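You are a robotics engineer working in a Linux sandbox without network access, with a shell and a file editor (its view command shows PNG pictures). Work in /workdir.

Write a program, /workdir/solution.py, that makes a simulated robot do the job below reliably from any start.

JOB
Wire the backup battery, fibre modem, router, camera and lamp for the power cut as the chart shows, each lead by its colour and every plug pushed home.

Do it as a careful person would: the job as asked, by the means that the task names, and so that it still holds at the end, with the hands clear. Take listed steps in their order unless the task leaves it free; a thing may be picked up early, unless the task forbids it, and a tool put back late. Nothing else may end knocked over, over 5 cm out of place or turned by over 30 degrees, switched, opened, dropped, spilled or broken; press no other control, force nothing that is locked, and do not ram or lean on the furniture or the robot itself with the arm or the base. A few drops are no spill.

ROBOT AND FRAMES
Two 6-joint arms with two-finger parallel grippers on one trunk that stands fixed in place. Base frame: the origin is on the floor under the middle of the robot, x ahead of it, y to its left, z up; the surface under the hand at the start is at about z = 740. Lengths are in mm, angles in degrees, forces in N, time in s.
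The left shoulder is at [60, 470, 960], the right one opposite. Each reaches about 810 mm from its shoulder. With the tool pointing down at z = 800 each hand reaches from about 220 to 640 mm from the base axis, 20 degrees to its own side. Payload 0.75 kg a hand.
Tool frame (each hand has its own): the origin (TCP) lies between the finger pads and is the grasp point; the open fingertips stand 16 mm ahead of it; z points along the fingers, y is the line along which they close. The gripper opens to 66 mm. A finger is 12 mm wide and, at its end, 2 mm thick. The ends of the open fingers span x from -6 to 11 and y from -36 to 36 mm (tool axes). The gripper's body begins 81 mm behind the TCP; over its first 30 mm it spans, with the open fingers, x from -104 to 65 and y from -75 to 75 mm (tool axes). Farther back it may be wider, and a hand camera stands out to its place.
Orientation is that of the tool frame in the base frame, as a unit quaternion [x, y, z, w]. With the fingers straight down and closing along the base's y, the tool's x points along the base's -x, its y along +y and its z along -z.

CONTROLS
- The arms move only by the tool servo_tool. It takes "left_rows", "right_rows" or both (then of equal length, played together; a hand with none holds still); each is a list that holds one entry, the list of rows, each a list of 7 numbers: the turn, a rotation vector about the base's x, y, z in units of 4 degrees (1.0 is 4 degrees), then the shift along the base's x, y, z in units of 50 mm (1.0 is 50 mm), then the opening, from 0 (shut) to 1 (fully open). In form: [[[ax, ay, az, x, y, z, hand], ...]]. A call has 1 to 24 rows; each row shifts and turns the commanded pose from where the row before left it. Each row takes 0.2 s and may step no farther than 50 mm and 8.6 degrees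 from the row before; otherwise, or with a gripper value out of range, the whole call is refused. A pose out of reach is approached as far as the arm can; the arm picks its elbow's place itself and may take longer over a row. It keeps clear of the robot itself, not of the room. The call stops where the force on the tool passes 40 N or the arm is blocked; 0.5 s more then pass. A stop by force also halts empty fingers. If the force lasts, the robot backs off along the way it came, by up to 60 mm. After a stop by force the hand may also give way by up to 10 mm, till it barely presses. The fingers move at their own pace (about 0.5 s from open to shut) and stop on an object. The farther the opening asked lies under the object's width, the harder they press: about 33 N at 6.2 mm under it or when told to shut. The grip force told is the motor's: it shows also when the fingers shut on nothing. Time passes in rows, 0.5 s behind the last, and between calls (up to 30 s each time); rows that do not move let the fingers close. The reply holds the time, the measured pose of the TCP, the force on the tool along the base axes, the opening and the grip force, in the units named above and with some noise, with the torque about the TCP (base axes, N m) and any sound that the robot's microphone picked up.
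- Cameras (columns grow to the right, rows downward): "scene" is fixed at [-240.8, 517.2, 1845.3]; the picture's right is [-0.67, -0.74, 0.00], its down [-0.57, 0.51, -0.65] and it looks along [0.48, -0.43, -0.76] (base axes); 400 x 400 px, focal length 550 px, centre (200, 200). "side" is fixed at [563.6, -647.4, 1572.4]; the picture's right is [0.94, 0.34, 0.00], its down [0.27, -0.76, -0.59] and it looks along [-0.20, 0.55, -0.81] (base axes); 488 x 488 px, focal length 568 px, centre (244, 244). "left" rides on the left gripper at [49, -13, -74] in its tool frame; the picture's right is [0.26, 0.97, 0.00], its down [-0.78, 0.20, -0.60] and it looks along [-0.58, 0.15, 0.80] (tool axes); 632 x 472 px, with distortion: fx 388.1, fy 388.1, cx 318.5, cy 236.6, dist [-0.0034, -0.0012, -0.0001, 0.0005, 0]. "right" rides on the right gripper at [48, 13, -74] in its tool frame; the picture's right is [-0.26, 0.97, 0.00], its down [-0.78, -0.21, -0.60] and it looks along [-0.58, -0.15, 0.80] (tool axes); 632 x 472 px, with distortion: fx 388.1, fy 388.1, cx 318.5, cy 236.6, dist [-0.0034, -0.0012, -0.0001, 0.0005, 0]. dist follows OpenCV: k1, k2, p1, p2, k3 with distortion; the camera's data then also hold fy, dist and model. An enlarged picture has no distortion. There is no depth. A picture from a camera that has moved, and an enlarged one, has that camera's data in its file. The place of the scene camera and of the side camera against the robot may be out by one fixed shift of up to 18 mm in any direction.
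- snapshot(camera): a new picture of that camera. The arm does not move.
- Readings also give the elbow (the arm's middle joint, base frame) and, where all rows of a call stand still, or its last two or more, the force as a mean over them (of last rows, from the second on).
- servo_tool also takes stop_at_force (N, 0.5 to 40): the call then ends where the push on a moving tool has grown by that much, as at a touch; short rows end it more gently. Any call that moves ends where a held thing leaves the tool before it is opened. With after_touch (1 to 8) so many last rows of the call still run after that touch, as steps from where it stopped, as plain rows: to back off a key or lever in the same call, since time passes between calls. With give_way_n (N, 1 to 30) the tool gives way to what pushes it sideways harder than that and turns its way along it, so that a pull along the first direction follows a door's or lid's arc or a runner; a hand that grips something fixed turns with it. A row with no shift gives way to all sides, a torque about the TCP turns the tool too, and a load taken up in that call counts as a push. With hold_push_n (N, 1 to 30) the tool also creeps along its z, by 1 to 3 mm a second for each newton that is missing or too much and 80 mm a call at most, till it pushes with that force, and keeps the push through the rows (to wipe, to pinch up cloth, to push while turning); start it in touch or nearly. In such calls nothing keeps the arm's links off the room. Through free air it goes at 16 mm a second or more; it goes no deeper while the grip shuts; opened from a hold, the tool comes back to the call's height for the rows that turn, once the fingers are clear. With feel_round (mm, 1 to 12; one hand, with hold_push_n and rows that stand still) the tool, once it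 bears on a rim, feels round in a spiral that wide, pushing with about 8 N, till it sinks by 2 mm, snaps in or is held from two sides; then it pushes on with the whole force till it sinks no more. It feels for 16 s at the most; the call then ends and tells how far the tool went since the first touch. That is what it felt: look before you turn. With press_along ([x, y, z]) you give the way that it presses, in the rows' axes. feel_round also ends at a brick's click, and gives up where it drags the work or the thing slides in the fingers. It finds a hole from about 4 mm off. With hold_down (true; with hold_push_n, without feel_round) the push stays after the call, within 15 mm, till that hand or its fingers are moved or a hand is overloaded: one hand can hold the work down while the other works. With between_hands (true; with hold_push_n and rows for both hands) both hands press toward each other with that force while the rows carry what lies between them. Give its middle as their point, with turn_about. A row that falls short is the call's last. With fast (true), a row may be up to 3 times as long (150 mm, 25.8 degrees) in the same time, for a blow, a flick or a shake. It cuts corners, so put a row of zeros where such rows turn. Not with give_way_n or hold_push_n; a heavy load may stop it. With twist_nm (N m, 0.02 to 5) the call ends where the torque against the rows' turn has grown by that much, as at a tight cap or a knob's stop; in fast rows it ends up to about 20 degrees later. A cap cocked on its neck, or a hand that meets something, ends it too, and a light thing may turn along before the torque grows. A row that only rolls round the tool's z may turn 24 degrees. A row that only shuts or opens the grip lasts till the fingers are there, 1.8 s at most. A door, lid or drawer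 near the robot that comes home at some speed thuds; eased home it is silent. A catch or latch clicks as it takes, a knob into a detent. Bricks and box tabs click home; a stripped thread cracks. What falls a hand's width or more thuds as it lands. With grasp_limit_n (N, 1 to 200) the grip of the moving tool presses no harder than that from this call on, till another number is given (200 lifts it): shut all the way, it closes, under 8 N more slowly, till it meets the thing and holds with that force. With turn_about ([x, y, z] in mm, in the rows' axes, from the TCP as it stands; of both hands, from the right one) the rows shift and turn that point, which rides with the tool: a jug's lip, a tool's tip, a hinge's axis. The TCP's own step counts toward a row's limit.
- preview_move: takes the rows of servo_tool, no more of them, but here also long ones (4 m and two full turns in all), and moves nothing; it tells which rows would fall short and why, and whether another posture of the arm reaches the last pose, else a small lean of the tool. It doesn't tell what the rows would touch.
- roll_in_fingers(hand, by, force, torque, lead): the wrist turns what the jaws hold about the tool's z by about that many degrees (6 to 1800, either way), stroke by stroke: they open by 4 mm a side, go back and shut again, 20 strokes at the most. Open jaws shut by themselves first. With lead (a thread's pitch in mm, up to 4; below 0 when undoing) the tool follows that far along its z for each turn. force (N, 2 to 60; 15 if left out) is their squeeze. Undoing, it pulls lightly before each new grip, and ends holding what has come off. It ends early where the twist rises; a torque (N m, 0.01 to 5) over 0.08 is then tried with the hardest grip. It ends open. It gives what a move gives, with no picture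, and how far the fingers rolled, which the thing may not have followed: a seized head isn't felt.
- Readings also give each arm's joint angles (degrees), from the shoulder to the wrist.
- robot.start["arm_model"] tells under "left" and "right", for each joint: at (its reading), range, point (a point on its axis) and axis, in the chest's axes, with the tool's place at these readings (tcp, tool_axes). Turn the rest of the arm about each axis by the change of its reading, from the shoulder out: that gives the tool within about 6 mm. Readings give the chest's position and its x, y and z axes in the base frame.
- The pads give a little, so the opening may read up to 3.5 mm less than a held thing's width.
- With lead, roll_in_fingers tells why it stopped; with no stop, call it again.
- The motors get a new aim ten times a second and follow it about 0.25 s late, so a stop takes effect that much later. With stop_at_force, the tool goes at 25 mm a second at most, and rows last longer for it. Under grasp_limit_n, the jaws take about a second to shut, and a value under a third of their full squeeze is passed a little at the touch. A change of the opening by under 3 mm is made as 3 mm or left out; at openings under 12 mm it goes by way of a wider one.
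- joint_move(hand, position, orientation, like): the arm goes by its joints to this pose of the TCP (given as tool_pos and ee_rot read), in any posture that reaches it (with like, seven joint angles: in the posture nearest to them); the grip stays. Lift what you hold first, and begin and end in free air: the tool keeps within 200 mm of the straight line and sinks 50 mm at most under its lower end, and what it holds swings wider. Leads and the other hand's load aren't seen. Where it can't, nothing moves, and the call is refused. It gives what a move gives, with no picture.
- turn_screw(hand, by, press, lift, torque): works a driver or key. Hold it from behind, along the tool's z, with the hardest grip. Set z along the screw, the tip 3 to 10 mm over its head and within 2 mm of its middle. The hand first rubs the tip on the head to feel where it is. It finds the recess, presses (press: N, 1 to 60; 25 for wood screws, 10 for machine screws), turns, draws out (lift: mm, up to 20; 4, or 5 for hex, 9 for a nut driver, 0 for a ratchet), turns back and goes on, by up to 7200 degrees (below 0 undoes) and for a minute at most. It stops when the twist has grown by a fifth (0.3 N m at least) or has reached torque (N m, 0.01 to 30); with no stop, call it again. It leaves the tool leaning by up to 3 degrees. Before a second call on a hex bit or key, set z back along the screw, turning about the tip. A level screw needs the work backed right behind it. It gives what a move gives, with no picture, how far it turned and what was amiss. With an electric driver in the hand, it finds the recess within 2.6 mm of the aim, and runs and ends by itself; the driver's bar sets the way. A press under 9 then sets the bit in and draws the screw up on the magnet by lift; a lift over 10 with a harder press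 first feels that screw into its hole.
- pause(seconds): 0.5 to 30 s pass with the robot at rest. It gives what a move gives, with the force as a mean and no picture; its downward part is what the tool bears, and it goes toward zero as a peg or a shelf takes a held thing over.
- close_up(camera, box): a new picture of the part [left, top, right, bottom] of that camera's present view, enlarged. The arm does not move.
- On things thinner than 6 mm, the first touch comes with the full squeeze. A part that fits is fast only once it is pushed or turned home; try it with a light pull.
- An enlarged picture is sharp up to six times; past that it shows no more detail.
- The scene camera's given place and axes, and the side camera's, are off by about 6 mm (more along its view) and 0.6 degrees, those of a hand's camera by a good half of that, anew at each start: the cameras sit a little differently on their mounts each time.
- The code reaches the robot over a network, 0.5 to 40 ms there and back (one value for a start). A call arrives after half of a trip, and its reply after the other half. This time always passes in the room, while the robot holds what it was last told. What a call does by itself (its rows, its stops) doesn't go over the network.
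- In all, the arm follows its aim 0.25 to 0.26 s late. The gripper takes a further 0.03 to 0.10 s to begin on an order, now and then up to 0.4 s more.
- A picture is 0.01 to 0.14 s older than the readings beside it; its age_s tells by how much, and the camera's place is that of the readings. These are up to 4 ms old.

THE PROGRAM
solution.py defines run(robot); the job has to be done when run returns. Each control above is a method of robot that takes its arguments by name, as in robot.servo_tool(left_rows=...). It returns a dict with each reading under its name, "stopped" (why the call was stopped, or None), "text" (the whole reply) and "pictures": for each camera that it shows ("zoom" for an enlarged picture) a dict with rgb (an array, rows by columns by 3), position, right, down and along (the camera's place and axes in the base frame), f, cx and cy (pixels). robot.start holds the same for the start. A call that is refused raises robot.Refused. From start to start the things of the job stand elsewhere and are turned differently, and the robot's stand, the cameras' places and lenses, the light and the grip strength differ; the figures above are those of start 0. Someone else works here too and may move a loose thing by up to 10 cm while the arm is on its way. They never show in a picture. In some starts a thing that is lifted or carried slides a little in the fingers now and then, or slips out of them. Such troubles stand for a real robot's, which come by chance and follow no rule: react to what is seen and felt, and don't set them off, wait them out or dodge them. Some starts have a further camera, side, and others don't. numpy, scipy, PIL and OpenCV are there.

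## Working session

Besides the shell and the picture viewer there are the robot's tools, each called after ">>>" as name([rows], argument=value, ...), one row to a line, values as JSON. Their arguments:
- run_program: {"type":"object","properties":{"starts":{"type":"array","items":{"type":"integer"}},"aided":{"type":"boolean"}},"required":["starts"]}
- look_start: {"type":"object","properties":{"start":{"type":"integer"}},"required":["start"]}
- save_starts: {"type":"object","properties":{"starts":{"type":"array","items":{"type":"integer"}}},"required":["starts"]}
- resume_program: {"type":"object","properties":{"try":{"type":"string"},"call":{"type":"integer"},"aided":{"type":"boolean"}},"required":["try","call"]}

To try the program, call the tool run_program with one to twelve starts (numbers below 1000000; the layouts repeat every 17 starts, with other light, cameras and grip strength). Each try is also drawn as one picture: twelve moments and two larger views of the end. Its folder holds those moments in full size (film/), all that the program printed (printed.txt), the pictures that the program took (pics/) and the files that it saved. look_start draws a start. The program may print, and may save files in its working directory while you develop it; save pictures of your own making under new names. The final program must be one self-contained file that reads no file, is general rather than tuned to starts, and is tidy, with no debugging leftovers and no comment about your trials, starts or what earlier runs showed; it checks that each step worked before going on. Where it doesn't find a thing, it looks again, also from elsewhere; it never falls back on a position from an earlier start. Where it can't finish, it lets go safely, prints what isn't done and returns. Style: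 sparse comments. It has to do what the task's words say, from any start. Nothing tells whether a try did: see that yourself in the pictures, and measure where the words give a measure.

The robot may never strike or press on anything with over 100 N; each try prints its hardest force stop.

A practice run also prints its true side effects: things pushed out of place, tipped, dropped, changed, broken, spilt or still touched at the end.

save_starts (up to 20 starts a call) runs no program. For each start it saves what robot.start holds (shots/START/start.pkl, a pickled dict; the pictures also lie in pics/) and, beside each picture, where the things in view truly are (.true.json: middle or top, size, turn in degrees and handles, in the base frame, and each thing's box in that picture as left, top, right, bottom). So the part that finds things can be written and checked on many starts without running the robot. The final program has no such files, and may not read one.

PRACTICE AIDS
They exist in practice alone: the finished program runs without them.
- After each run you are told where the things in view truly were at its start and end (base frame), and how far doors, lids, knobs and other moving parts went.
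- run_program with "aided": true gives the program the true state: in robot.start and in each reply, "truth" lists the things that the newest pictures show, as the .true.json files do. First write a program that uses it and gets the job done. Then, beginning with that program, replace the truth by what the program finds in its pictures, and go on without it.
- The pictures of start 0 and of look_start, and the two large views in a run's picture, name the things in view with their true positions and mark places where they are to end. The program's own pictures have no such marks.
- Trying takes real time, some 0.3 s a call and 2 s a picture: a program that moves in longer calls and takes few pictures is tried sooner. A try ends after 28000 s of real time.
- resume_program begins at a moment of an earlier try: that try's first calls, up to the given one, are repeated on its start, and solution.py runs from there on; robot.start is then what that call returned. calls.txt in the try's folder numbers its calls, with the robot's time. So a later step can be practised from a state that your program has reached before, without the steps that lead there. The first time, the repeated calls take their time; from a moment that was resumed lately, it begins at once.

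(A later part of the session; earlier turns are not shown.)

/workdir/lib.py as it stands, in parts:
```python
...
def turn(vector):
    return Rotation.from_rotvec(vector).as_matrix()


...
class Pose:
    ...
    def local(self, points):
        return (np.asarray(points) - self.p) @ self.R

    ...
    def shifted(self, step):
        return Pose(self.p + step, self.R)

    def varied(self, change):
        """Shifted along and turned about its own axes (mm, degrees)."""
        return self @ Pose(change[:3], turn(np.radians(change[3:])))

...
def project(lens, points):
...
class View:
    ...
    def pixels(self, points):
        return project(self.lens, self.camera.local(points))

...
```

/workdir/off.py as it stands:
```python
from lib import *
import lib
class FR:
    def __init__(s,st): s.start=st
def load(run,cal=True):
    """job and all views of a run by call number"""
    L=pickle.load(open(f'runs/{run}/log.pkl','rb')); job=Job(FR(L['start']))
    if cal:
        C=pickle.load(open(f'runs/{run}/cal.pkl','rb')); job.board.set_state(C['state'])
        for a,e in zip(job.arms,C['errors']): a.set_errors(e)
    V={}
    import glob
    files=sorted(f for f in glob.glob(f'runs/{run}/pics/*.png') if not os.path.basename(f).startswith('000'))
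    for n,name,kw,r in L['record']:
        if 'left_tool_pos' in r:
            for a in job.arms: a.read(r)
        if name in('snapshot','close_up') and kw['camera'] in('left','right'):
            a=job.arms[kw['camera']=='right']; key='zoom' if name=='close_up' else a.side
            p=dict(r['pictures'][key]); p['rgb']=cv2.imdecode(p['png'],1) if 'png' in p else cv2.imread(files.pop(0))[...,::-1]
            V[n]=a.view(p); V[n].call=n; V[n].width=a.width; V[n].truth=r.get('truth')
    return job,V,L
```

>>> run_program(starts=[0,1,2,3,4,5,6,7,8], aided=true)

```text
start 0: the program ran to its end; ended at 167 s after 82 calls; force stops 0; side effects: none; picture: runs/011_start0/film.png
truly, at the start (base frame, mm): yellow lead middle [422.0, 44.0, 743.0]; yellow plug middle [397.0, 228.0, 746.0], turned 7.0 degrees; yellow plug middle [463.0, -135.0, 746.0], turned -160.0 degrees; white lead middle [426.0, -112.0, 743.0]; white plug middle [401.0, 89.0, 745.0], turned 8.0 degrees; white plug middle [454.0, -309.0, 744.0], turned -171.0 degrees; black lead middle [361.0, -13.0, 743.0]; black plug middle [346.0, 189.0, 746.0], turned 4.0 degrees; black plug middle [372.0, -216.0, 746.0], turned -176.0 degrees; green lead middle [321.0, -222.0, 743.0]; green plug middle [322.0, 4.0, 745.0], turned 0.0 degrees; green plug middle [318.0, -447.0, 744.0], turned 180.0 degrees; red lead middle [286.0, 9.0, 743.0]; red plug middle [280.0, 257.0, 746.0], turned 1.0 degrees; red plug middle [269.0, -238.0, 746.0], turned 169.0 degrees; blue lead middle [299.0, -136.0, 743.0]
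truly, at the end (base frame, mm): yellow lead middle [422.0, 44.0, 743.0]; yellow plug middle [397.0, 228.0, 746.0], turned 7.0 degrees; yellow plug middle [463.0, -135.0, 746.0], turned -160.0 degrees; white lead middle [426.0, -112.0, 743.0]; white plug middle [401.0, 89.0, 745.0], turned 8.0 degrees; white plug middle [454.0, -309.0, 744.0], turned -171.0 degrees; black lead middle [361.0, -13.0, 743.0]; black plug middle [346.0, 189.0, 746.0], turned 4.0 degrees; black plug middle [372.0, -216.0, 746.0], turned -176.0 degrees; green lead middle [321.0, -222.0, 743.0]; green plug middle [322.0, 4.0, 745.0], turned 0.0 degrees; green plug middle [318.0, -447.0, 744.0], turned 180.0 degrees; red lead middle [286.0, 9.0, 743.0]; red plug middle [280.0, 257.0, 746.0], turned 1.0 degrees; red plug middle [269.0, -238.0, 746.0], turned 169.0 degrees; blue lead middle [299.0, -136.0, 743.0]

start 1: the program ran to its end; ended at 176 s after 87 calls; force stops 0; side effects: none; picture: runs/011_start1/film.png
truly, at the start (base frame, mm): yellow lead middle [426.0, 21.0, 743.0]; yellow plug middle [397.0, 203.0, 746.0], turned 9.0 degrees; yellow plug middle [454.0, -162.0, 746.0], turned -171.0 degrees; white lead middle [375.0, -182.0, 743.0]; white plug middle [379.0, 20.0, 745.0], turned -1.0 degrees; white plug middle [370.0, -382.0, 744.0], turned 179.0 degrees; black lead middle [333.0, -37.0, 743.0]; black plug middle [308.0, 165.0, 746.0], turned 7.0 degrees; black plug middle [355.0, -239.0, 746.0], turned -173.0 degrees; green lead middle [325.0, -175.0, 743.0]; green plug middle [341.0, 50.0, 745.0], turned -8.0 degrees; green plug middle [319.0, -399.0, 744.0], turned 179.0 degrees; red lead middle [381.0, 77.0, 743.0]; red plug middle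 [349.0, 323.0, 746.0], turned 7.0 degrees; red plug middle [411.0, -170.0, 746.0], turned -173.0 degrees; blue lead middle [288.0, 14.0, 743.0]
truly, at the end (base frame, mm): yellow lead middle [426.0, 21.0, 743.0]; yellow plug middle [397.0, 203.0, 746.0], turned 9.0 degrees; yellow plug middle [454.0, -162.0, 746.0], turned -171.0 degrees; white lead middle [375.0, -182.0, 743.0]; white plug middle [379.0, 20.0, 745.0], turned -1.0 degrees; white plug middle [370.0, -382.0, 744.0], turned 179.0 degrees; black lead middle [333.0, -37.0, 743.0]; black plug middle [308.0, 165.0, 746.0], turned 7.0 degrees; black plug middle [355.0, -239.0, 746.0], turned -173.0 degrees; green lead middle [325.0, -175.0, 743.0]; green plug middle [341.0, 50.0, 745.0], turned -8.0 degrees; green plug middle [319.0, -399.0, 744.0], turned 179.0 degrees; red lead middle [381.0, 77.0, 743.0]; red plug middle [349.0, 323.0, 746.0], turned 7.0 degrees; red plug middle [411.0, -170.0, 746.0], turned -173.0 degrees; blue lead middle [288.0, 14.0, 743.0]

start 2: the program ran to its end; ended at 180 s after 84 calls; force stops 0; side effects: none; picture: runs/011_start2/film.png
truly, at the start (base frame, mm): yellow lead middle [436.0, 79.0, 744.0]; yellow plug middle [415.0, 263.0, 746.0], turned 7.0 degrees; yellow plug middle [449.0, -106.0, 748.0], turned -177.0 degrees; white lead middle [459.0, -144.0, 743.0]; white plug middle [457.0, 58.0, 745.0], turned -3.0 degrees; white plug middle [466.0, -344.0, 744.0], turned -177.0 degrees; black lead middle [377.0, 99.0, 743.0]; black plug middle [381.0, 303.0, 746.0], turned -1.0 degrees; black plug middle [375.0, -104.0, 746.0], turned -177.0 degrees; green lead middle [402.0, -127.0, 743.0]; green plug middle [377.0, 98.0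, 749.0], turned 7.0 degrees; green plug middle [421.0, -351.0, 744.0], turned -176.0 degrees; red lead middle [324.0, 19.0, 743.0]; red plug middle [286.0, 265.0, 746.0], turned 8.0 degrees; red plug middle [385.0, -220.0, 746.0], turned -154.0 degrees; blue lead middle [369.0, -71.0, 743.0]
truly, at the end (base frame, mm): yellow lead middle [436.0, 79.0, 744.0]; yellow plug middle [415.0, 263.0, 746.0], turned 7.0 degrees; yellow plug middle [449.0, -106.0, 748.0], turned -177.0 degrees; white lead middle [459.0, -144.0, 743.0]; white plug middle [457.0, 58.0, 745.0], turned -3.0 degrees; white plug middle [466.0, -344.0, 744.0], turned -177.0 degrees; black lead middle [377.0, 99.0, 743.0]; black plug middle [381.0, 303.0, 746.0], turned -1.0 degrees; black plug middle [375.0, -104.0, 746.0], turned -177.0 degrees; green lead middle [402.0, -127.0, 743.0]; green plug middle [377.0, 98.0, 749.0], turned 7.0 degrees; green plug middle [421.0, -351.0, 744.0], turned -176.0 degrees; red lead middle [324.0, 19.0, 743.0]; red plug middle [286.0, 265.0, 746.0], turned 8.0 degrees; red plug middle [385.0, -220.0, 746.0], turned -154.0 degrees; blue lead middle [369.0, -71.0, 743.0]

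start 3: the program ran to its end; ended at 172 s after 84 calls; force stops 0; side effects: none; picture: runs/011_start3/film.png
truly, at the start (base frame, mm): yellow lead middle [515.0, 51.0, 743.0]; yellow plug middle [509.0, 236.0, 746.0], turned 2.0 degrees; yellow plug middle [518.0, -134.0, 746.0], turned 179.0 degrees; white lead middle [427.0, -144.0, 743.0]; white plug middle [443.0, 58.0, 745.0], turned -5.0 degrees; white plug middle [409.0, -343.0, 744.0], turned 175.0 degrees; black lead middle [493.0, -72.0, 743.0]; black plug middle [503.0, 131.0, 746.0], turned -5.0 degrees; black plug middle [467.0, -273.0, 746.0], turned 168.0 degrees; green lead middle [438.0, -229.0, 743.0]; green plug middle [466.0, -5.0, 745.0], turned -5.0 degrees; green plug middle [389.0, -448.0, 744.0], turned 164.0 degrees; red lead middle [406.0, -10.0, 743.0]; red plug middle [417.0, 238.0, 746.0], turned -3.0 degrees; red plug middle [394.0, -259.0, 746.0], turned 177.0 degrees; blue lead middle [296.0, -68.0, 743.0]
truly, at the end (base frame, mm): yellow lead middle [515.0, 51.0, 743.0]; yellow plug middle [509.0, 236.0, 746.0], turned 2.0 degrees; yellow plug middle [518.0, -134.0, 746.0], turned 179.0 degrees; white lead middle [427.0, -144.0, 743.0]; white plug middle [443.0, 58.0, 745.0], turned -5.0 degrees; white plug middle [409.0, -343.0, 744.0], turned 175.0 degrees; black lead middle [493.0, -72.0, 743.0]; black plug middle [503.0, 131.0, 746.0], turned -5.0 degrees; black plug middle [467.0, -273.0, 746.0], turned 168.0 degrees; green lead middle [438.0, -229.0, 743.0]; green plug middle [466.0, -5.0, 745.0], turned -5.0 degrees; green plug middle [389.0, -448.0, 744.0], turned 164.0 degrees; red lead middle [406.0, -10.0, 743.0]; red plug middle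 [417.0, 238.0, 746.0], turned -3.0 degrees; red plug middle [394.0, -259.0, 746.0], turned 177.0 degrees; blue lead middle [296.0, -68.0, 743.0]

start 4: the program ran to its end; ended at 160 s after 80 calls; force stops 0; side effects: none; picture: runs/011_start4/film.png
truly, at the start (base frame, mm): yellow lead middle [402.0, 75.0, 746.0]; yellow plug middle [450.0, 247.0, 746.0], turned -2.0 degrees; yellow plug middle [289.0, -65.0, 748.0], turned 130.0 degrees; white lead middle [431.0, -110.0, 744.0]; white plug middle [458.0, 88.0, 748.0], turned 0.0 degrees; white plug middle [387.0, -304.0, 744.0], turned 172.0 degrees; black lead middle [451.0, -43.0, 745.0]; black plug middle [457.0, 157.0, 746.0], turned 4.0 degrees; black plug middle [413.0, -242.0, 746.0], turned 170.0 degrees; green lead middle [376.0, -143.0, 743.0]; green plug middle [390.0, 83.0, 745.0], turned -4.0 degrees; green plug middle [360.0, -367.0, 744.0], turned 176.0 degrees; red lead middle [304.0, 10.0, 743.0]; red plug middle [317.0, 258.0, 746.0], turned -3.0 degrees; red plug middle [288.0, -239.0, 746.0], turned 177.0 degrees; blue lead middle [315.0, -82.0, 743.0]
truly, at the end (base frame, mm): yellow lead middle [402.0, 75.0, 746.0]; yellow plug middle [450.0, 247.0, 746.0], turned -2.0 degrees; yellow plug middle [289.0, -65.0, 748.0], turned 130.0 degrees; white lead middle [431.0, -110.0, 744.0]; white plug middle [458.0, 88.0, 748.0], turned 0.0 degrees; white plug middle [387.0, -304.0, 744.0], turned 172.0 degrees; black lead middle [451.0, -43.0, 745.0]; black plug middle [457.0, 157.0, 746.0], turned 4.0 degrees; black plug middle [413.0, -242.0, 746.0], turned 170.0 degrees; green lead middle [376.0, -143.0, 743.0]; green plug middle [390.0, 83.0, 745.0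], turned -4.0 degrees; green plug middle [360.0, -367.0, 744.0], turned 176.0 degrees; red lead middle [304.0, 10.0, 743.0]; red plug middle [317.0, 258.0, 746.0], turned -3.0 degrees; red plug middle [288.0, -239.0, 746.0], turned 177.0 degrees; blue lead middle [315.0, -82.0, 743.0]

start 5: the program ran to its end; ended at 180 s after 90 calls; force stops 0; side effects: none; picture: runs/011_start5/film.png
truly, at the start (base frame, mm): yellow lead middle [484.0, 171.0, 743.0]; yellow plug middle [472.0, 354.0, 746.0], turned 7.0 degrees; yellow plug middle [472.0, -13.0, 746.0], turned 176.0 degrees; white lead middle [500.0, -178.0, 743.0]; white plug middle [520.0, 23.0, 745.0], turned -9.0 degrees; white plug middle [484.0, -377.0, 744.0], turned 174.0 degrees; black lead middle [463.0, 121.0, 744.0]; black plug middle [433.0, 321.0, 746.0], turned 2.0 degrees; black plug middle [471.0, -79.0, 746.0], turned 170.0 degrees; green lead middle [431.0, -64.0, 743.0]; green plug middle [381.0, 157.0, 745.0], turned 12.0 degrees; green plug middle [471.0, -284.0, 744.0], turned -170.0 degrees; red lead middle [353.0, 31.0, 744.0]; red plug middle [356.0, 278.0, 746.0], turned -3.0 degrees; red plug middle [302.0, -207.0, 746.0], turned 151.0 degrees; blue lead middle [326.0, -53.0, 743.0]
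truly, at the end (base frame, mm): yellow lead middle [484.0, 171.0, 743.0]; yellow plug middle [472.0, 354.0, 746.0], turned 7.0 degrees; yellow plug middle [472.0, -13.0, 746.0], turned 176.0 degrees; white lead middle [500.0, -178.0, 743.0]; white plug middle [520.0, 23.0, 745.0], turned -9.0 degrees; white plug middle [484.0, -377.0, 744.0], turned 174.0 degrees; black lead middle [463.0, 121.0, 744.0]; black plug middle [433.0, 321.0, 746.0], turned 2.0 degrees; black plug middle [471.0, -79.0, 746.0], turned 170.0 degrees; green lead middle [431.0, -64.0, 743.0]; green plug middle [381.0, 157.0, 745.0], turned 12.0 degrees; green plug middle [471.0, -284.0, 744.0], turned -170.0 degrees; red lead middle [353.0, 31.0, 744.0]; red plug middle [356.0, 278.0, 746.0], turned -3.0 degrees; red plug middle [302.0, -207.0, 746.0], turned 151.0 degrees; blue lead middle [326.0, -53.0, 743.0]

start 6: the program ran to its end; ended at 165 s after 84 calls; force stops 0; side effects: none; picture: runs/011_start6/film.png
truly, at the start (base frame, mm): yellow lead middle [367.0, -42.0, 744.0]; yellow plug middle [309.0, 133.0, 746.0], turned 10.0 degrees; yellow plug middle [430.0, -215.0, 746.0], turned -165.0 degrees; white lead middle [453.0, -283.0, 743.0]; white plug middle [452.0, -81.0, 745.0], turned 0.0 degrees; white plug middle [451.0, -482.0, 744.0], turned 180.0 degrees; black lead middle [389.0, -87.0, 744.0]; black plug middle [378.0, 115.0, 746.0], turned 10.0 degrees; black plug middle [403.0, -288.0, 746.0], turned -165.0 degrees; green lead middle [360.0, -223.0, 744.0]; green plug middle [466.0, -28.0, 745.0], turned -42.0 degrees; green plug middle [308.0, -439.0, 744.0], turned 171.0 degrees; red lead middle [280.0, 32.0, 743.0]; red plug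 middle [320.0, 277.0, 746.0], turned -10.0 degrees; red plug middle [238.0, -213.0, 746.0], turned 170.0 degrees; blue lead middle [322.0, -24.0, 743.0]
truly, at the end (base frame, mm): yellow lead middle [367.0, -42.0, 744.0]; yellow plug middle [309.0, 133.0, 746.0], turned 10.0 degrees; yellow plug middle [430.0, -215.0, 746.0], turned -165.0 degrees; white lead middle [453.0, -283.0, 743.0]; white plug middle [452.0, -81.0, 745.0], turned 0.0 degrees; white plug middle [451.0, -482.0, 744.0], turned 180.0 degrees; black lead middle [389.0, -87.0, 744.0]; black plug middle [378.0, 115.0, 746.0], turned 10.0 degrees; black plug middle [403.0, -288.0, 746.0], turned -165.0 degrees; green lead middle [360.0, -223.0, 744.0]; green plug middle [466.0, -28.0, 745.0], turned -42.0 degrees; green plug middle [308.0, -439.0, 744.0], turned 171.0 degrees; red lead middle [280.0, 32.0, 743.0]; red plug middle [320.0, 277.0, 746.0], turned -10.0 degrees; red plug middle [238.0, -213.0, 746.0], turned 170.0 degrees; blue lead middle [322.0, -24.0, 743.0]

start 7: the program ran to its end; ended at 178 s after 84 calls; force stops 0; side effects: none; picture: runs/011_start7/film.png
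truly, at the start (base frame, mm): yellow lead middle [419.0, 41.0, 743.0]; yellow plug middle [415.0, 225.0, 746.0], turned 1.0 degrees; yellow plug middle [422.0, -144.0, 746.0], turned -179.0 degrees; white lead middle [334.0, -65.0, 745.0]; white plug middle [383.0, 131.0, 745.0], turned -16.0 degrees; white plug middle [285.0, -258.0, 744.0], turned 167.0 degrees; black lead middle [347.0, 25.0, 745.0]; black plug middle [333.0, 227.0, 746.0], turned 4.0 degrees; black plug middle [361.0, -178.0, 746.0], turned -176.0 degrees; green lead middle [335.0, -205.0, 743.0]; green plug middle [312.0, 16.0, 745.0], turned -6.0 degrees; green plug middle [327.0, -423.0, 744.0], turned 165.0 degrees; red lead middle [377.0, -74.0, 743.0]; red plug middle [322.0, 167.0, 746.0], turned 8.0 degrees; red plug middle [427.0, -318.0, 746.0], turned -167.0 degrees; blue lead middle [266.0, -74.0, 743.0]
truly, at the end (base frame, mm): yellow lead middle [419.0, 41.0, 743.0]; yellow plug middle [415.0, 225.0, 746.0], turned 1.0 degrees; yellow plug middle [422.0, -144.0, 746.0], turned -179.0 degrees; white lead middle [334.0, -65.0, 745.0]; white plug middle [383.0, 131.0, 745.0], turned -16.0 degrees; white plug middle [285.0, -258.0, 744.0], turned 167.0 degrees; black lead middle [347.0, 25.0, 745.0]; black plug middle [333.0, 227.0, 746.0], turned 4.0 degrees; black plug middle [361.0, -178.0, 746.0], turned -176.0 degrees; green lead middle [335.0, -205.0, 743.0]; green plug middle [312.0, 16.0, 745.0], turned -6.0 degrees; green plug middle [327.0, -423.0, 744.0], turned 165.0 degrees; red lead middle [377.0, -74.0, 743.0]; red plug middle [322.0, 167.0, 746.0], turned 8.0 degrees; red plug middle [427.0, -318.0, 746.0], turned -167.0 degrees; blue lead middle [266.0, -74.0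, 743.0]

start 8: the program ran to its end; ended at 167 s after 83 calls; force stops 0; side effects: none; picture: runs/011_start8/film.png
truly, at the start (base frame, mm): yellow lead middle [427.0, 127.0, 743.0]; yellow plug middle [428.0, 312.0, 746.0], turned -1.0 degrees; yellow plug middle [424.0, -58.0, 746.0], turned 179.0 degrees; white lead middle [403.0, -219.0, 744.0]; white plug middle [394.0, -17.0, 745.0], turned 1.0 degrees; white plug middle [415.0, -419.0, 744.0], turned -176.0 degrees; black lead middle [367.0, -3.0, 744.0]; black plug middle [324.0, 195.0, 746.0], turned 6.0 degrees; black plug middle [418.0, -199.0, 746.0], turned -169.0 degrees; green lead middle [295.0, -200.0, 743.0]; green plug middle [317.0, 25.0, 745.0], turned -6.0 degrees; green plug middle [273.0, -424.0, 744.0], turned 174.0 degrees; red lead middle [337.0, -40.0, 743.0]; red plug middle [380.0, 204.0, 746.0], turned -8.0 degrees; red plug middle [304.0, -286.0, 746.0], turned 170.0 degrees; blue lead middle [262.0, 33.0, 743.0]
truly, at the end (base frame, mm): yellow lead middle [427.0, 127.0, 743.0]; yellow plug middle [428.0, 312.0, 746.0], turned -1.0 degrees; yellow plug middle [424.0, -58.0, 746.0], turned 179.0 degrees; white lead middle [403.0, -219.0, 744.0]; white plug middle [394.0, -17.0, 745.0], turned 1.0 degrees; white plug middle [415.0, -419.0, 744.0], turned -176.0 degrees; black lead middle [367.0, -3.0, 744.0]; black plug middle [324.0, 195.0, 746.0], turned 6.0 degrees; black plug middle [418.0, -199.0, 746.0], turned -169.0 degrees; green lead middle [295.0, -200.0, 743.0]; green plug middle [317.0, 25.0, 745.0], turned -6.0 degrees; green plug middle [273.0, -424.0, 744.0], turned 174.0 degrees; red lead middle [337.0, -40.0, 743.0]; red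 plug middle [380.0, 204.0, 746.0], turned -8.0 degrees; red plug middle [304.0, -286.0, 746.0], turned 170.0 degrees; blue lead middle [262.0, 33.0, 743.0]
```

```bash
cd /workdir && cat > t6.py <<'E'
from off import *
ims=[];charts=[]
for s in range(9):
    job,V,L=load(f'011_start{s}'); b=job.board
    sv=[l[1] for l in L['log'] if l[0]=='survey']
    print(s,b.state[:4],len(sv),[l.strip() for l in open(f'runs/011_start{s}/dbg.txt') if l.startswith(('rms'))][-1][:30])
    z=[v for v in V.values() if not v.lens.dist.any()][0]; charts.append(cv2.resize(z.rgb[::-1,::-1],(421,315),interpolation=cv2.INTER_AREA))
    ims.append(cv2.resize(V[sv[1]].rgb[::-1,::-1],(421,315),interpolation=cv2.INTER_AREA))
cv2.imwrite('v/a.png',np.vstack([np.hstack(ims[i:i+3]) for i in (0,3,6)])[...,::-1])
cv2.imwrite('v/b.png',np.vstack([np.hstack(charts[i:i+3]) for i in (0,3,6)])[...,::-1])
E
python3 t6.py
```

```text
0 [488.64 -43.67 740.42   0.24] 7 rms 0.2761679809611484 125 [48
1 [496.08 -43.09 740.43  -0.1 ] 7 rms 0.26952948943086275 120 [4
2 [491.24 -44.7  739.02  -0.41] 7 rms 0.30240040711288385 107 [4
3 [544.89 -87.99 741.63   0.36] 7 rms 0.282556292726582 125 [544
4 [483.93 -45.13 738.35  -0.27] 7 rms 0.25041484416918985 119 [4
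5 [541.39  51.78 739.42  -0.46] 7 rms 0.490629999709272 119 [541
6 [481.3  -91.68 739.39   0.12] 7 rms 0.27456231456379276 123 [4
7 [488.73 -45.55 740.    -0.29] 7 rms 0.3391347776509345 120 [48
8 [487.07 -42.14 738.08   0.23] 7 rms 0.2276006556744296 121 [48
```

View /workdir/v/a.png

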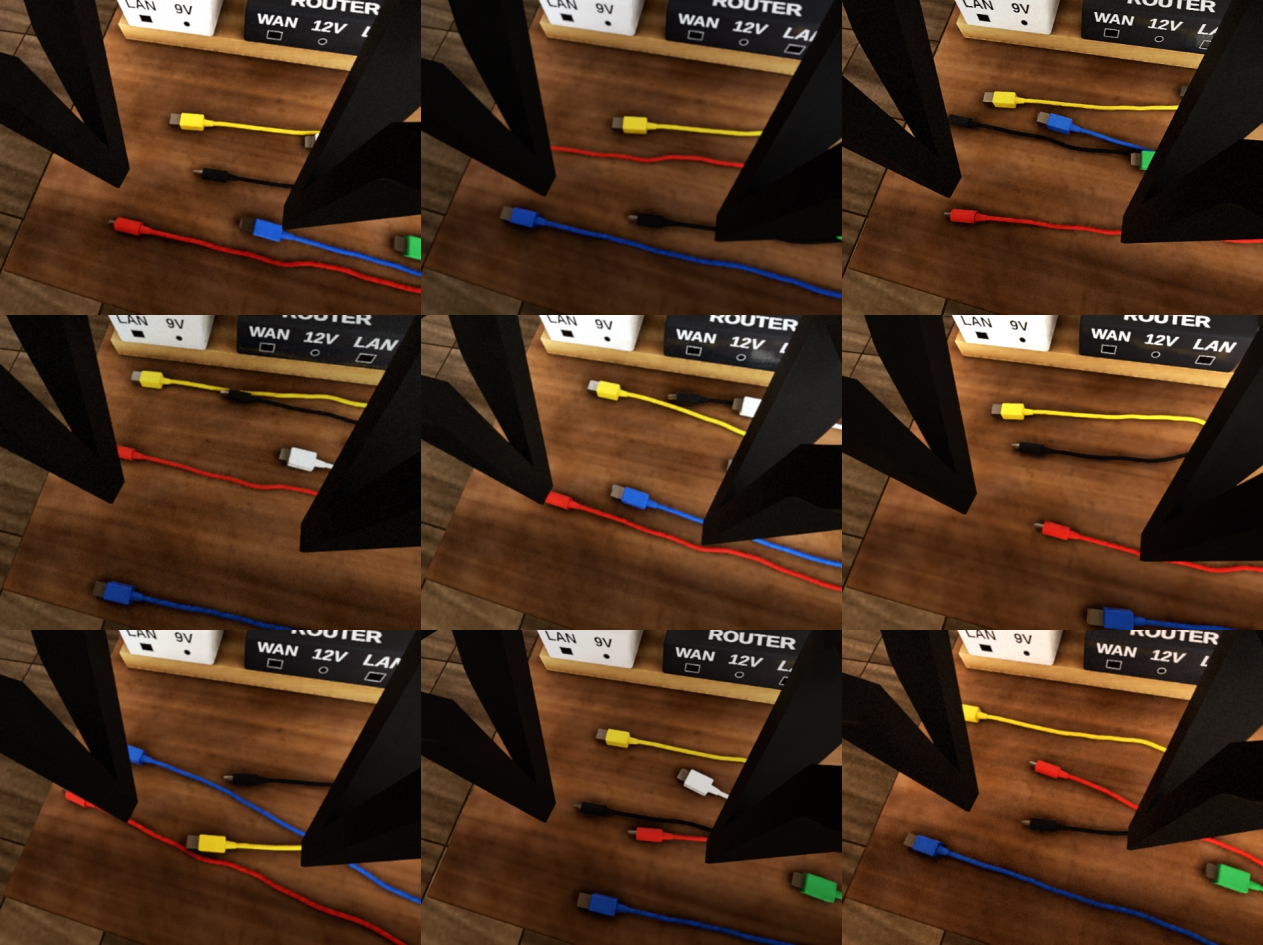

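View /workdir/v/b.png

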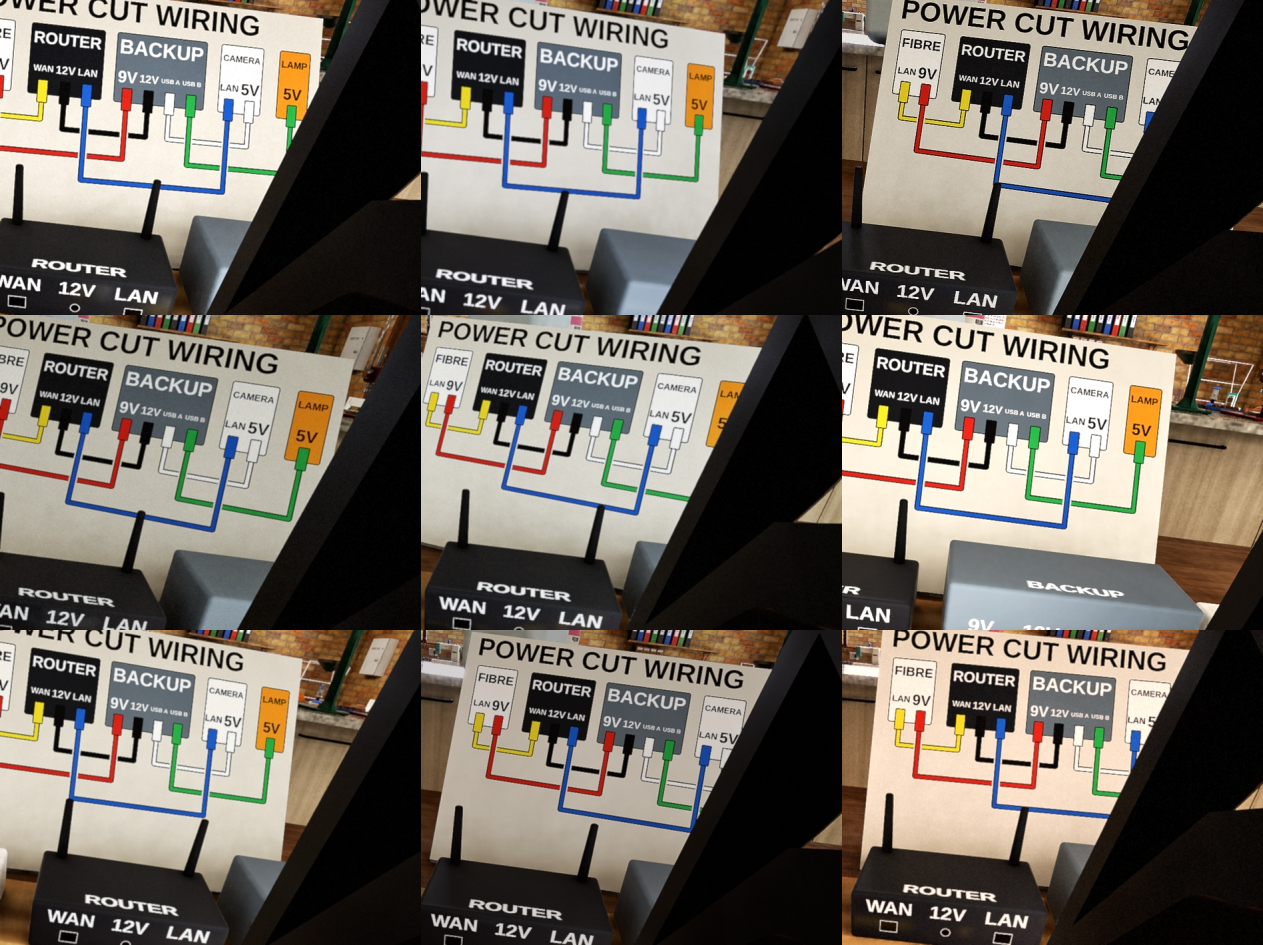

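```bash
cd /workdir && cat > t7.py <<'E'
from off import *
import collections
S=collections.defaultdict(list)
for s in range(9):
    job,V,L=load(f'011_start{s}'); b=job.board
    sv=[l[1] for l in L['log'] if l[0]=='survey']
    T=[t for t in L['start']['truth'] if 'plug' in t['name']]
    for a in job.arms:
        G=np.array([v.grey for v in V.values() if v.arm is a and v.lens.dist.any()][:15]); im=np.sort(G,0)[-2]
        a.im=im
        if s<9: print(s,a.side,'finger',np.percentile(im[200:215,20:60],[50,99]),np.percentile(im[215:230,580:600],[50,99]),'bg',np.percentile(np.r_[im[:90].ravel(),im[:,240:400].ravel()],[0.1,1,50]))
    for n in sv:
        v=V[n]; med=cv2.medianBlur(v.rgb,41)
        for t in T:
            u=v.pixels(np.array(t['centre'])+[0,0,4]).round().astype(int)
            if 20<u[0]<610 and 20<u[1]<450 and v.arm.im[u[1]-25:u[1]+25,u[0]-25:u[0]+25].size and v.arm.im[u[1]-25:u[1]+25,u[0]-25:u[0]+25].min()>45:
                S[t['name']].append(np.r_[v.rgb[u[1],u[0]],med[u[1],u[0]]].astype(float))
for k,x in S.items():
    x=np.array(x); print(k,len(x)); print(np.percentile(x,[5,50,95],axis=0))
    c=x+6; print('  R/G,B/G,V/V',np.percentile(np.c_[c[:,0]/c[:,1],c[:,2]/c[:,1],c[:,:3].max(1)/c[:,3],c[:,3]/c[:,4],c[:,5]/c[:,4]],[0,5,50,95,100],axis=0).T.round(2).tolist())
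E
python3 t7.py
```

```text
0 left finger [30. 57.] [216. 222.] bg [ 88.  93. 168.]
0 right finger [219. 244.] [39. 42.] bg [100. 106. 164.]
1 left finger [26. 28.] [115.   153.01] bg [ 66.  71. 128.]
1 right finger [203. 253.] [33.   36.01] bg [ 89.  96. 170.]
2 left finger [33. 37.] [132.   152.01] bg [ 73.  87. 146.]
2 right finger [136. 245.] [26.   41.01] bg [ 87.  94. 146.]
3 left finger [25. 29.] [ 92.5 126. ] bg [ 73.    83.99 130.  ]
3 right finger [181. 232.] [27. 31.] bg [ 86.  94. 146.]
4 left finger [36. 41.] [204. 217.] bg [ 97. 105. 172.]
4 right finger [234.5 244. ] [53. 57.] bg [102. 111. 163.]
5 left finger [24.   41.01] [143.5 226. ] bg [ 93.  98. 131.]
5 right finger [120.   163.01] [24. 28.] bg [ 83.  88. 122.]
6 left finger [21. 24.] [133.   147.01] bg [ 79.  83. 139.]
6 right finger [114.   155.01] [44. 45.] bg [ 94. 102. 141.]
7 left finger [22. 24.] [193. 196.] bg [ 74.  79. 127.]
7 right finger [160.   179.02] [25. 27.] bg [ 88.  94. 140.]
8 left finger [44. 50.] [169.   211.02] bg [ 86.  92. 174.]
8 right finger [100.   206.02] [34.   73.02] bg [ 82.4  88.  148. ]
red plug 24
[[ 60.2   18.3    8.15  65.    21.     7.3 ]
 [183.    26.5   18.    95.5   34.    19.  ]
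 [223.65  45.4   29.85 119.25  50.55  31.7 ]]
  R/G,B/G,V/V [[1.9, 3.35, 5.22, 6.98, 7.04], [0.45, 0.48, 0.69, 0.75, 0.83], [0.53, 0.63, 1.87, 2.61, 2.69], [2.07, 2.1, 2.56, 3.09, 4.48], [0.48, 0.52, 0.6, 0.75, 0.76]]
yellow plug 25
[[ 51.2  28.    2.8  83.4  50.8  19.2]
 [244.  218.   52.  158.  122.   30. ]
 [255.  245.4  64.4 213.6 187.8  50.2]]
  R/G,B/G,V/V [[1.0, 1.04, 1.09, 1.84, 2.24], [0.12, 0.16, 0.26, 0.34, 0.35], [0.46, 0.54, 1.49, 2.33, 2.53], [1.11, 1.13, 1.25, 1.65, 1.77], [0.19, 0.19, 0.29, 0.49, 0.51]]
black plug 26
[[12.    7.    4.25 36.75 19.25  7.25]
 [17.   12.5   8.   50.5  27.   12.5 ]
 [84.   46.   22.25 94.   56.   29.25]]
  R/G,B/G,V/V [[1.12, 1.16, 1.41, 1.78, 1.8], [0.36, 0.43, 0.76, 0.98, 1.0], [0.2, 0.24, 0.44, 0.96, 1.02], [0.82, 1.5, 1.7, 1.91, 1.96], [0.47, 0.49, 0.56, 0.6, 0.62]]
white plug 32
[[129.65 109.15  99.35 103.5   63.5   37.55]
 [237.5  239.   235.   162.5  121.5   90.5 ]
 [255.   255.   255.   242.55 235.   226.4 ]]
  R/G,B/G,V/V [[0.96, 0.98, 1.0, 1.21, 1.46], [0.74, 0.91, 0.98, 1.02, 1.02], [0.68, 0.91, 1.29, 2.08, 2.41], [1.0, 1.01, 1.16, 1.65, 1.66], [0.39, 0.54, 0.87, 1.01, 1.49]]
green plug 32
[[ 33.5   88.55  28.85  37.65  72.55  27.4 ]
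 [ 60.   190.5   88.    66.5  129.    56.5 ]
 [ 76.45 223.15 107.9   85.9  183.25  79.  ]]
  R/G,B/G,V/V [[0.25, 0.28, 0.33, 0.78, 1.63], [0.33, 0.38, 0.47, 0.53, 0.54], [0.66, 1.07, 2.92, 3.39, 3.76], [0.31, 0.32, 0.56, 1.01, 1.13], [0.37, 0.42, 0.51, 0.57, 0.58]]
```

```bash
cd /workdir && cat > t8.py <<'E'
from off import *
D=[]
for s in range(9):
    job,V,L=load(f'011_start{s}'); b=job.board
    for a in job.arms:
        vs=[v for v in V.values() if v.arm is a and v.lens.dist.any()][:15]
        im=np.sort(np.array([v.grey for v in vs]),0)[-2]
        thr=(np.percentile(im,15)+np.percentile(im[:,240:400],3))/2
        D.append((im,im<thr,a.lens,vs[0].rated_mount.varied(a.errors[6:]),np.mean([v.width for v in vs])))
def verts(p):
    x0,x1,t,xa,xb,yi,yo,xa2,xb2,x02,x12=p
    return np.array([(x0,0,16),(x1,0,16),(x02,t,16),(x12,t,16),(xa,yi,-42),(xb,yi,-42),(xa2,yo,-42),(xb2,yo,-42)])
def polys(p,d):
    im,m,lens,mt,w=d
    for sg in(1,-1):
        P=(verts(p)+[0,33,0])*[1,sg,1]
        yield cv2.convexHull(project(lens._replace(dist=np.zeros(5)),mt.local(P)).astype('f4'))[:,0]
C=[]
for im,m,*_ in D:
    cs,_h=cv2.findContours(m.astype('u1'),cv2.RETR_EXTERNAL,cv2.CHAIN_APPROX_NONE)
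    c=np.vstack([c[:,0] for c in cs if len(c)>300]); c=c[(c[:,0]>2)&(c[:,0]<629)&(c[:,1]>2)&(c[:,1]<469)][::8]; C.append(c.astype(float))
def sd(poly,c):
    e=np.roll(poly,-1,0)-poly; n=np.c_[e[:,1],-e[:,0]]; n/=np.linalg.norm(n,axis=1)[:,None]+1e-9
    return ((c[:,None]-poly)*n).sum(2).max(1)
def res(p): return np.concatenate([np.min([sd(q.astype(float),c) for q in polys(p,d)],0)+.5 for d,c in zip(D,C)])
p0=np.array([-2.5,7.5,2.5,-31,33,3,24,-31,33,-2.5,7.5])
f=least_squares(lambda p:np.r_[res(p),(p-p0)*.5],p0,loss='soft_l1',f_scale=2,diff_step=1e-3); print(f.x,np.percentile(abs(res(f.x)),[50,90,99]))
out=[]
for d in D[:6]:
    im=cv2.cvtColor(np.clip(d[0]*1.5,0,255).astype('u1'),cv2.COLOR_GRAY2BGR)
    for q in polys(f.x,d): cv2.polylines(im,[q.round().astype(int)],True,(0,0,255),1)
    out.append(cv2.resize(im[::-1,::-1],None,fx=.66,fy=.66,interpolation=cv2.INTER_AREA))
cv2.imwrite('v/a.png',np.vstack([np.hstack(out[:3]),np.hstack(out[3:])]))
# scatter of the mount along tool axes
for d,c in zip(D,C):
    def r(x):
        dd=(d[0],d[1],d[2],d[3].shifted(x),d[4]); return np.min([sd(q.astype(float),c) for q in polys(f.x,dd)],0)+.5
    g=least_squares(r,np.ones(3)*.1,loss='soft_l1',diff_step=1e-2); print(g.x,np.median(abs(g.fun)).round(2),end=' | ')
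E
python3 t8.py
```

```text
[ -0.53   7.92   2.05  25.75  25.86   7.84   7.84 -26.26  18.56  -3.11   3.96] [ 5.17 58.4  86.57]
[0.26 1.18 0.38] 5.12 | [ 2.45 -0.6  -6.34] 5.27 | [ 0.8  -0.68 -0.98] 1.9 | [-0.03  0.69 -2.94] 1.68 | [2.12 0.04 0.32] 2.76 | [-0.2   0.66 -1.53] 1.73 | [ 2.54 -0.57 -4.81] 5.26 | [-0.17 -0.36  0.44] 2.39 | [-1.79 -0.31  2.61] 6.32 | [ 0.74 -0.98 -2.5 ] 2.3 | [-1.7   0.69 -1.4 ] 2.62 | [ 0.21  0.36 -2.81] 1.95 | [-1.17 -0.71 -0.8 ] 2.07 | [ 2.61 -1.21 -5.8 ] 8.81 | [-1.08  0.87  1.04] 4.87 | [-0.71 -0.73  2.03] 5.28 | [-1.63  1.36  1.43] 5.14 | [ 0.1  -0.43 -1.3 ] 2.55 | 
```

View /workdir/v/a.png

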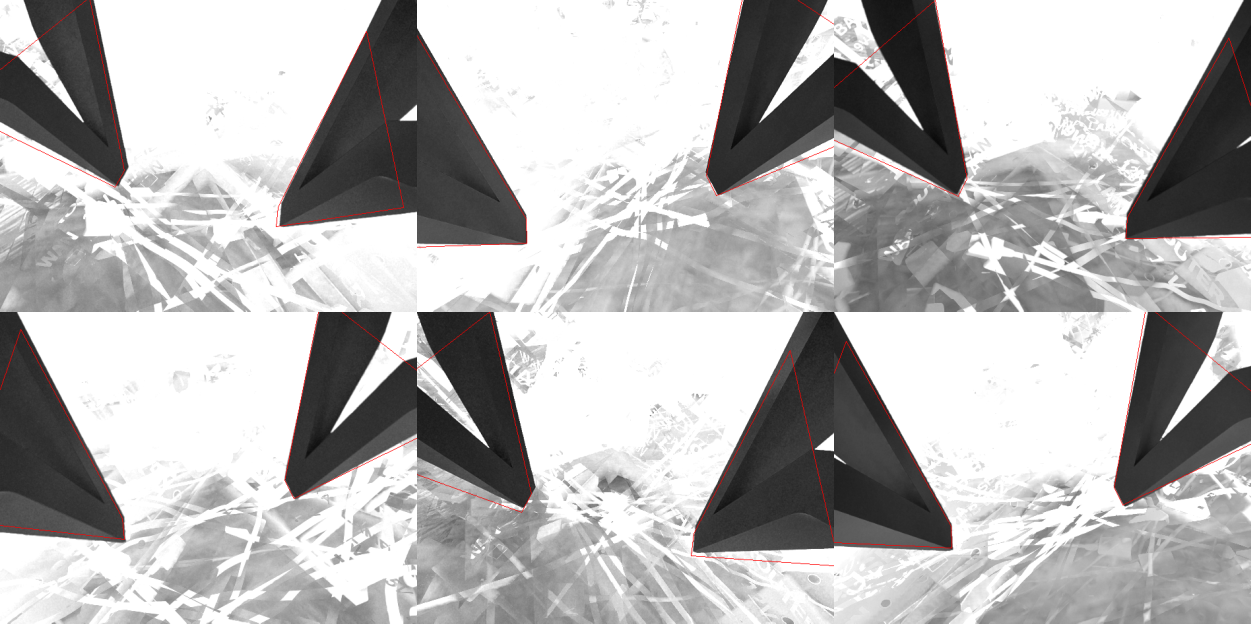

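```bash
cd /workdir && cat > t8.py <<'E'
from off import *
D=[]
if not os.path.exists('/tmp/D.pkl'):
  for s in range(9):
    job,V,L=load(f'011_start{s}'); b=job.board
    for a in job.arms:
        vs=[v for v in V.values() if v.arm is a and v.lens.dist.any()][:15]
        im=np.sort(np.array([v.grey for v in vs]),0)[-2]
        thr=(np.percentile(im,15)+np.percentile(im[:,240:400],3))/2
        D.append((im,im<thr,a.lens,vs[0].rated_mount.varied(a.errors[6:]),vs[0].rated_mount,a.errors))
  pickle.dump(D,open('/tmp/D.pkl','wb'))
D=pickle.load(open('/tmp/D.pkl','rb'))
def verts(p):
    x0,x1,t,xa,xb,yi,yo=p[:7]; yi2,yo2=p[7:9]
    return np.array([(x0,0,16),(x1,0,16),(x0,t,16),(x1,t,16),(xa,yi,-42),(xb,yi2,-42),(xa,yo,-42),(xb,yo2,-42)])
def polys(p,d,x):
    for sg in(1,-1):
        P=(verts(p)+[0,33,0])*[1,sg,1]
        u=project(d[2]._replace(dist=np.zeros(5)),Pose(d[3].p+x[:3],turn(np.radians(x[3:]))@d[3].R).local(P))
        yield u[cv2.convexHull(u.astype('f4'),returnPoints=False)[:,0]]
C=[]
for d in D:
    cs,_h=cv2.findContours(d[1].astype('u1'),cv2.RETR_EXTERNAL,cv2.CHAIN_APPROX_NONE); pts=[]
    tips=project(d[2],d[3].local([[2.5,33,16],[2.5,-33,16]]))
    for c in cs:
        if len(c)<300: continue
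        c=c[:,0]; dist=np.linalg.norm(c[:,None]-tips,axis=2).min(1); c=c[dist<150]; dist=dist[dist<150]
        if len(c)<10: continue
        h=cv2.convexHull(c); k=np.array([cv2.pointPolygonTest(h,(float(a),float(b)),True)<3 for a,b in c])&(dist<140)
        pts.append(np.vstack([c[k&(dist>=25)][::8],c[k&(dist<25)][::2]]))
    C.append(np.vstack(pts).astype(float))
def sd(poly,c):
    e=np.roll(poly,-1,0)-poly; n=np.c_[e[:,1],-e[:,0]]; n/=np.linalg.norm(n,axis=1)[:,None]+1e-9
    return ((c[:,None]-poly)*n).sum(2).max(1)
def r1(p,d,c,x): return np.r_[np.min([sd(q,c) for q in polys(p,d,x)],0)+.5,x/[1,1,1,.15,.15,.3]]
p0=np.array([-2.5,7.5,2.5,-28,30,2,16,2,16]); p=p0.copy(); X=np.zeros((18,6))
from scipy.sparse import lil_matrix
def res(z): return np.r_[np.concatenate([r1(z[:9],d,c,x) for d,c,x in zip(D,C,z[9:].reshape(-1,6))]),(z[:9]-p0)*.3]
sp=lil_matrix((len(res(np.r_[p,X.ravel()])),9+108)); sp[:,:9]=1; i=0
for k,c in enumerate(C): sp[i:i+len(c)+6,9+6*k:15+6*k]=1; i+=len(c)+6
f=least_squares(res,np.r_[p,X.ravel()],loss='soft_l1',jac_sparsity=sp,x_scale='jac'); p=f.x[:9]; X=f.x[9:].reshape(-1,6)
print(p,np.percentile(abs(f.fun),[50,90,99]))
for d,x,c in zip(D,X,C): print(x,np.median(abs(r1(p,d,c,x))).round(2),'rated',d[4].p,'bundle',d[3].p,'true',d[3].p+x[:3])
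out=[]
for d,x in zip(D[:6],X):
    im=cv2.cvtColor(np.clip(d[0]*1.5,0,255).astype('u1'),cv2.COLOR_GRAY2BGR)
    for q in polys(p,d,x): cv2.polylines(im,[q.round().astype(int)],True,(0,0,255),1)
    out.append(cv2.resize(im[::-1,::-1],None,fx=.66,fy=.66,interpolation=cv2.INTER_AREA))
cv2.imwrite('v/a.png',np.vstack([np.hstack(out[:3]),np.hstack(out[3:])]))
E
time python3 t8.py
```

```text
[ -1.34   8.43   1.44 -21.08  19.81   5.16  16.     2.    27.44] [0.27 0.65 1.22]
[ 0.96  1.07  0.4   0.    0.08 -0.05] 0.24 rated [ 47.51 -13.53 -74.18] bundle [ 49.09 -17.09 -76.8 ] true [ 50.04 -16.02 -76.4 ]
[ 0.3   0.19  0.56 -0.02 -0.05  0.07] 0.29 rated [ 48.6   12.57 -74.11] bundle [ 40.9   10.2  -65.96] true [ 41.2   10.39 -65.41]
[ 0.78 -0.76  0.93  0.01 -0.11 -0.41] 0.25 rated [ 47.76 -12.15 -74.21] bundle [ 45.87 -11.16 -75.92] true [ 46.65 -11.92 -74.99]
[ 0.17  0.66 -0.2   0.01 -0.11  0.34] 0.27 rated [ 48.15  12.55 -73.79] bundle [ 47.54  13.24 -72.58] true [ 47.71  13.9  -72.78]
[ 2.15  0.12  0.21 -0.02 -0.01 -0.19] 0.27 rated [ 47.   -13.22 -74.36] bundle [ 41.58 -17.   -75.04] true [ 43.73 -16.88 -74.84]
[-0.52  0.4  -0.    0.02  0.17  0.12] 0.29 rated [ 48.53  12.36 -73.89] bundle [ 46.51  10.37 -73.79] true [ 45.99  10.76 -73.79]
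[ 1.24 -0.86  0.53  0.06  0.02 -0.23] 0.28 rated [ 47.35 -12.45 -74.24] bundle [ 42.04 -11.75 -66.28] true [ 43.28 -12.62 -65.75]
[-0.35 -0.1  -0.24 -0.06  0.09  0.47] 0.24 rated [ 48.4   12.61 -73.54] bundle [ 51.5   12.99 -78.68] true [ 51.15  12.89 -78.92]
[-0.75 -1.    0.76  0.14  0.01 -0.19] 0.26 rated [ 49.23 -12.11 -74.86] bundle [ 51.65 -15.5  -80.1 ] true [ 50.9  -16.5  -79.34]
[ 0.38 -1.24  0.72  0.03  0.01  0.04] 0.22 rated [ 48.62  13.18 -74.19] bundle [ 44.56  13.2  -69.1 ] true [ 44.94  11.96 -68.38]
[-2.19  0.59  0.67  0.03  0.05 -0.41] 0.22 rated [ 49.83 -13.2  -75.05] bundle [ 46.52 -11.19 -74.94] true [ 44.33 -10.6  -74.27]
[ 0.17  0.15 -0.43  0.12 -0.    0.09] 0.32 rated [ 48.63  13.3  -74.1 ] bundle [ 46.92  12.56 -71.54] true [ 47.09  12.72 -71.98]
[-1.23 -0.37  0.92  0.12  0.05 -0.12] 0.31 rated [ 49.71 -12.74 -75.2 ] bundle [ 48.85 -10.22 -73.39] true [ 47.62 -10.59 -72.47]
[ 0.43 -0.43  0.03 -0.02 -0.02  0.26] 0.27 rated [ 48.26  13.13 -74.02] bundle [ 40.03  12.07 -69.09] true [ 40.46  11.65 -69.06]
[-0.13  0.42 -0.11 -0.05 -0.07 -0.05] 0.26 rated [ 49.03 -14.   -74.69] bundle [ 50.58 -15.18 -79.47] true [ 50.45 -14.76 -79.57]
[-0.45 -0.45  1.26 -0.22  0.06  0.39] 0.24 rated [ 48.79  12.72 -73.93] bundle [ 50.04  20.62 -82.04] true [ 49.58  20.18 -80.78]
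[-0.65  1.33  0.83 -0.01  0.01  0.17] 0.25 rated [ 49.16 -13.92 -74.79] bundle [ 55.01 -16.23 -78.88] true [ 54.36 -14.91 -78.05]
[-0.36 -0.29  0.62  0.02 -0.01  0.4 ] 0.28 rated [ 48.88  12.95 -74.03] bundle [ 44.32  12.41 -74.11] true [ 43.95  12.12 -73.5 ]
real	0m7.021s
user	0m6.911s
sys	0m0.444s
```

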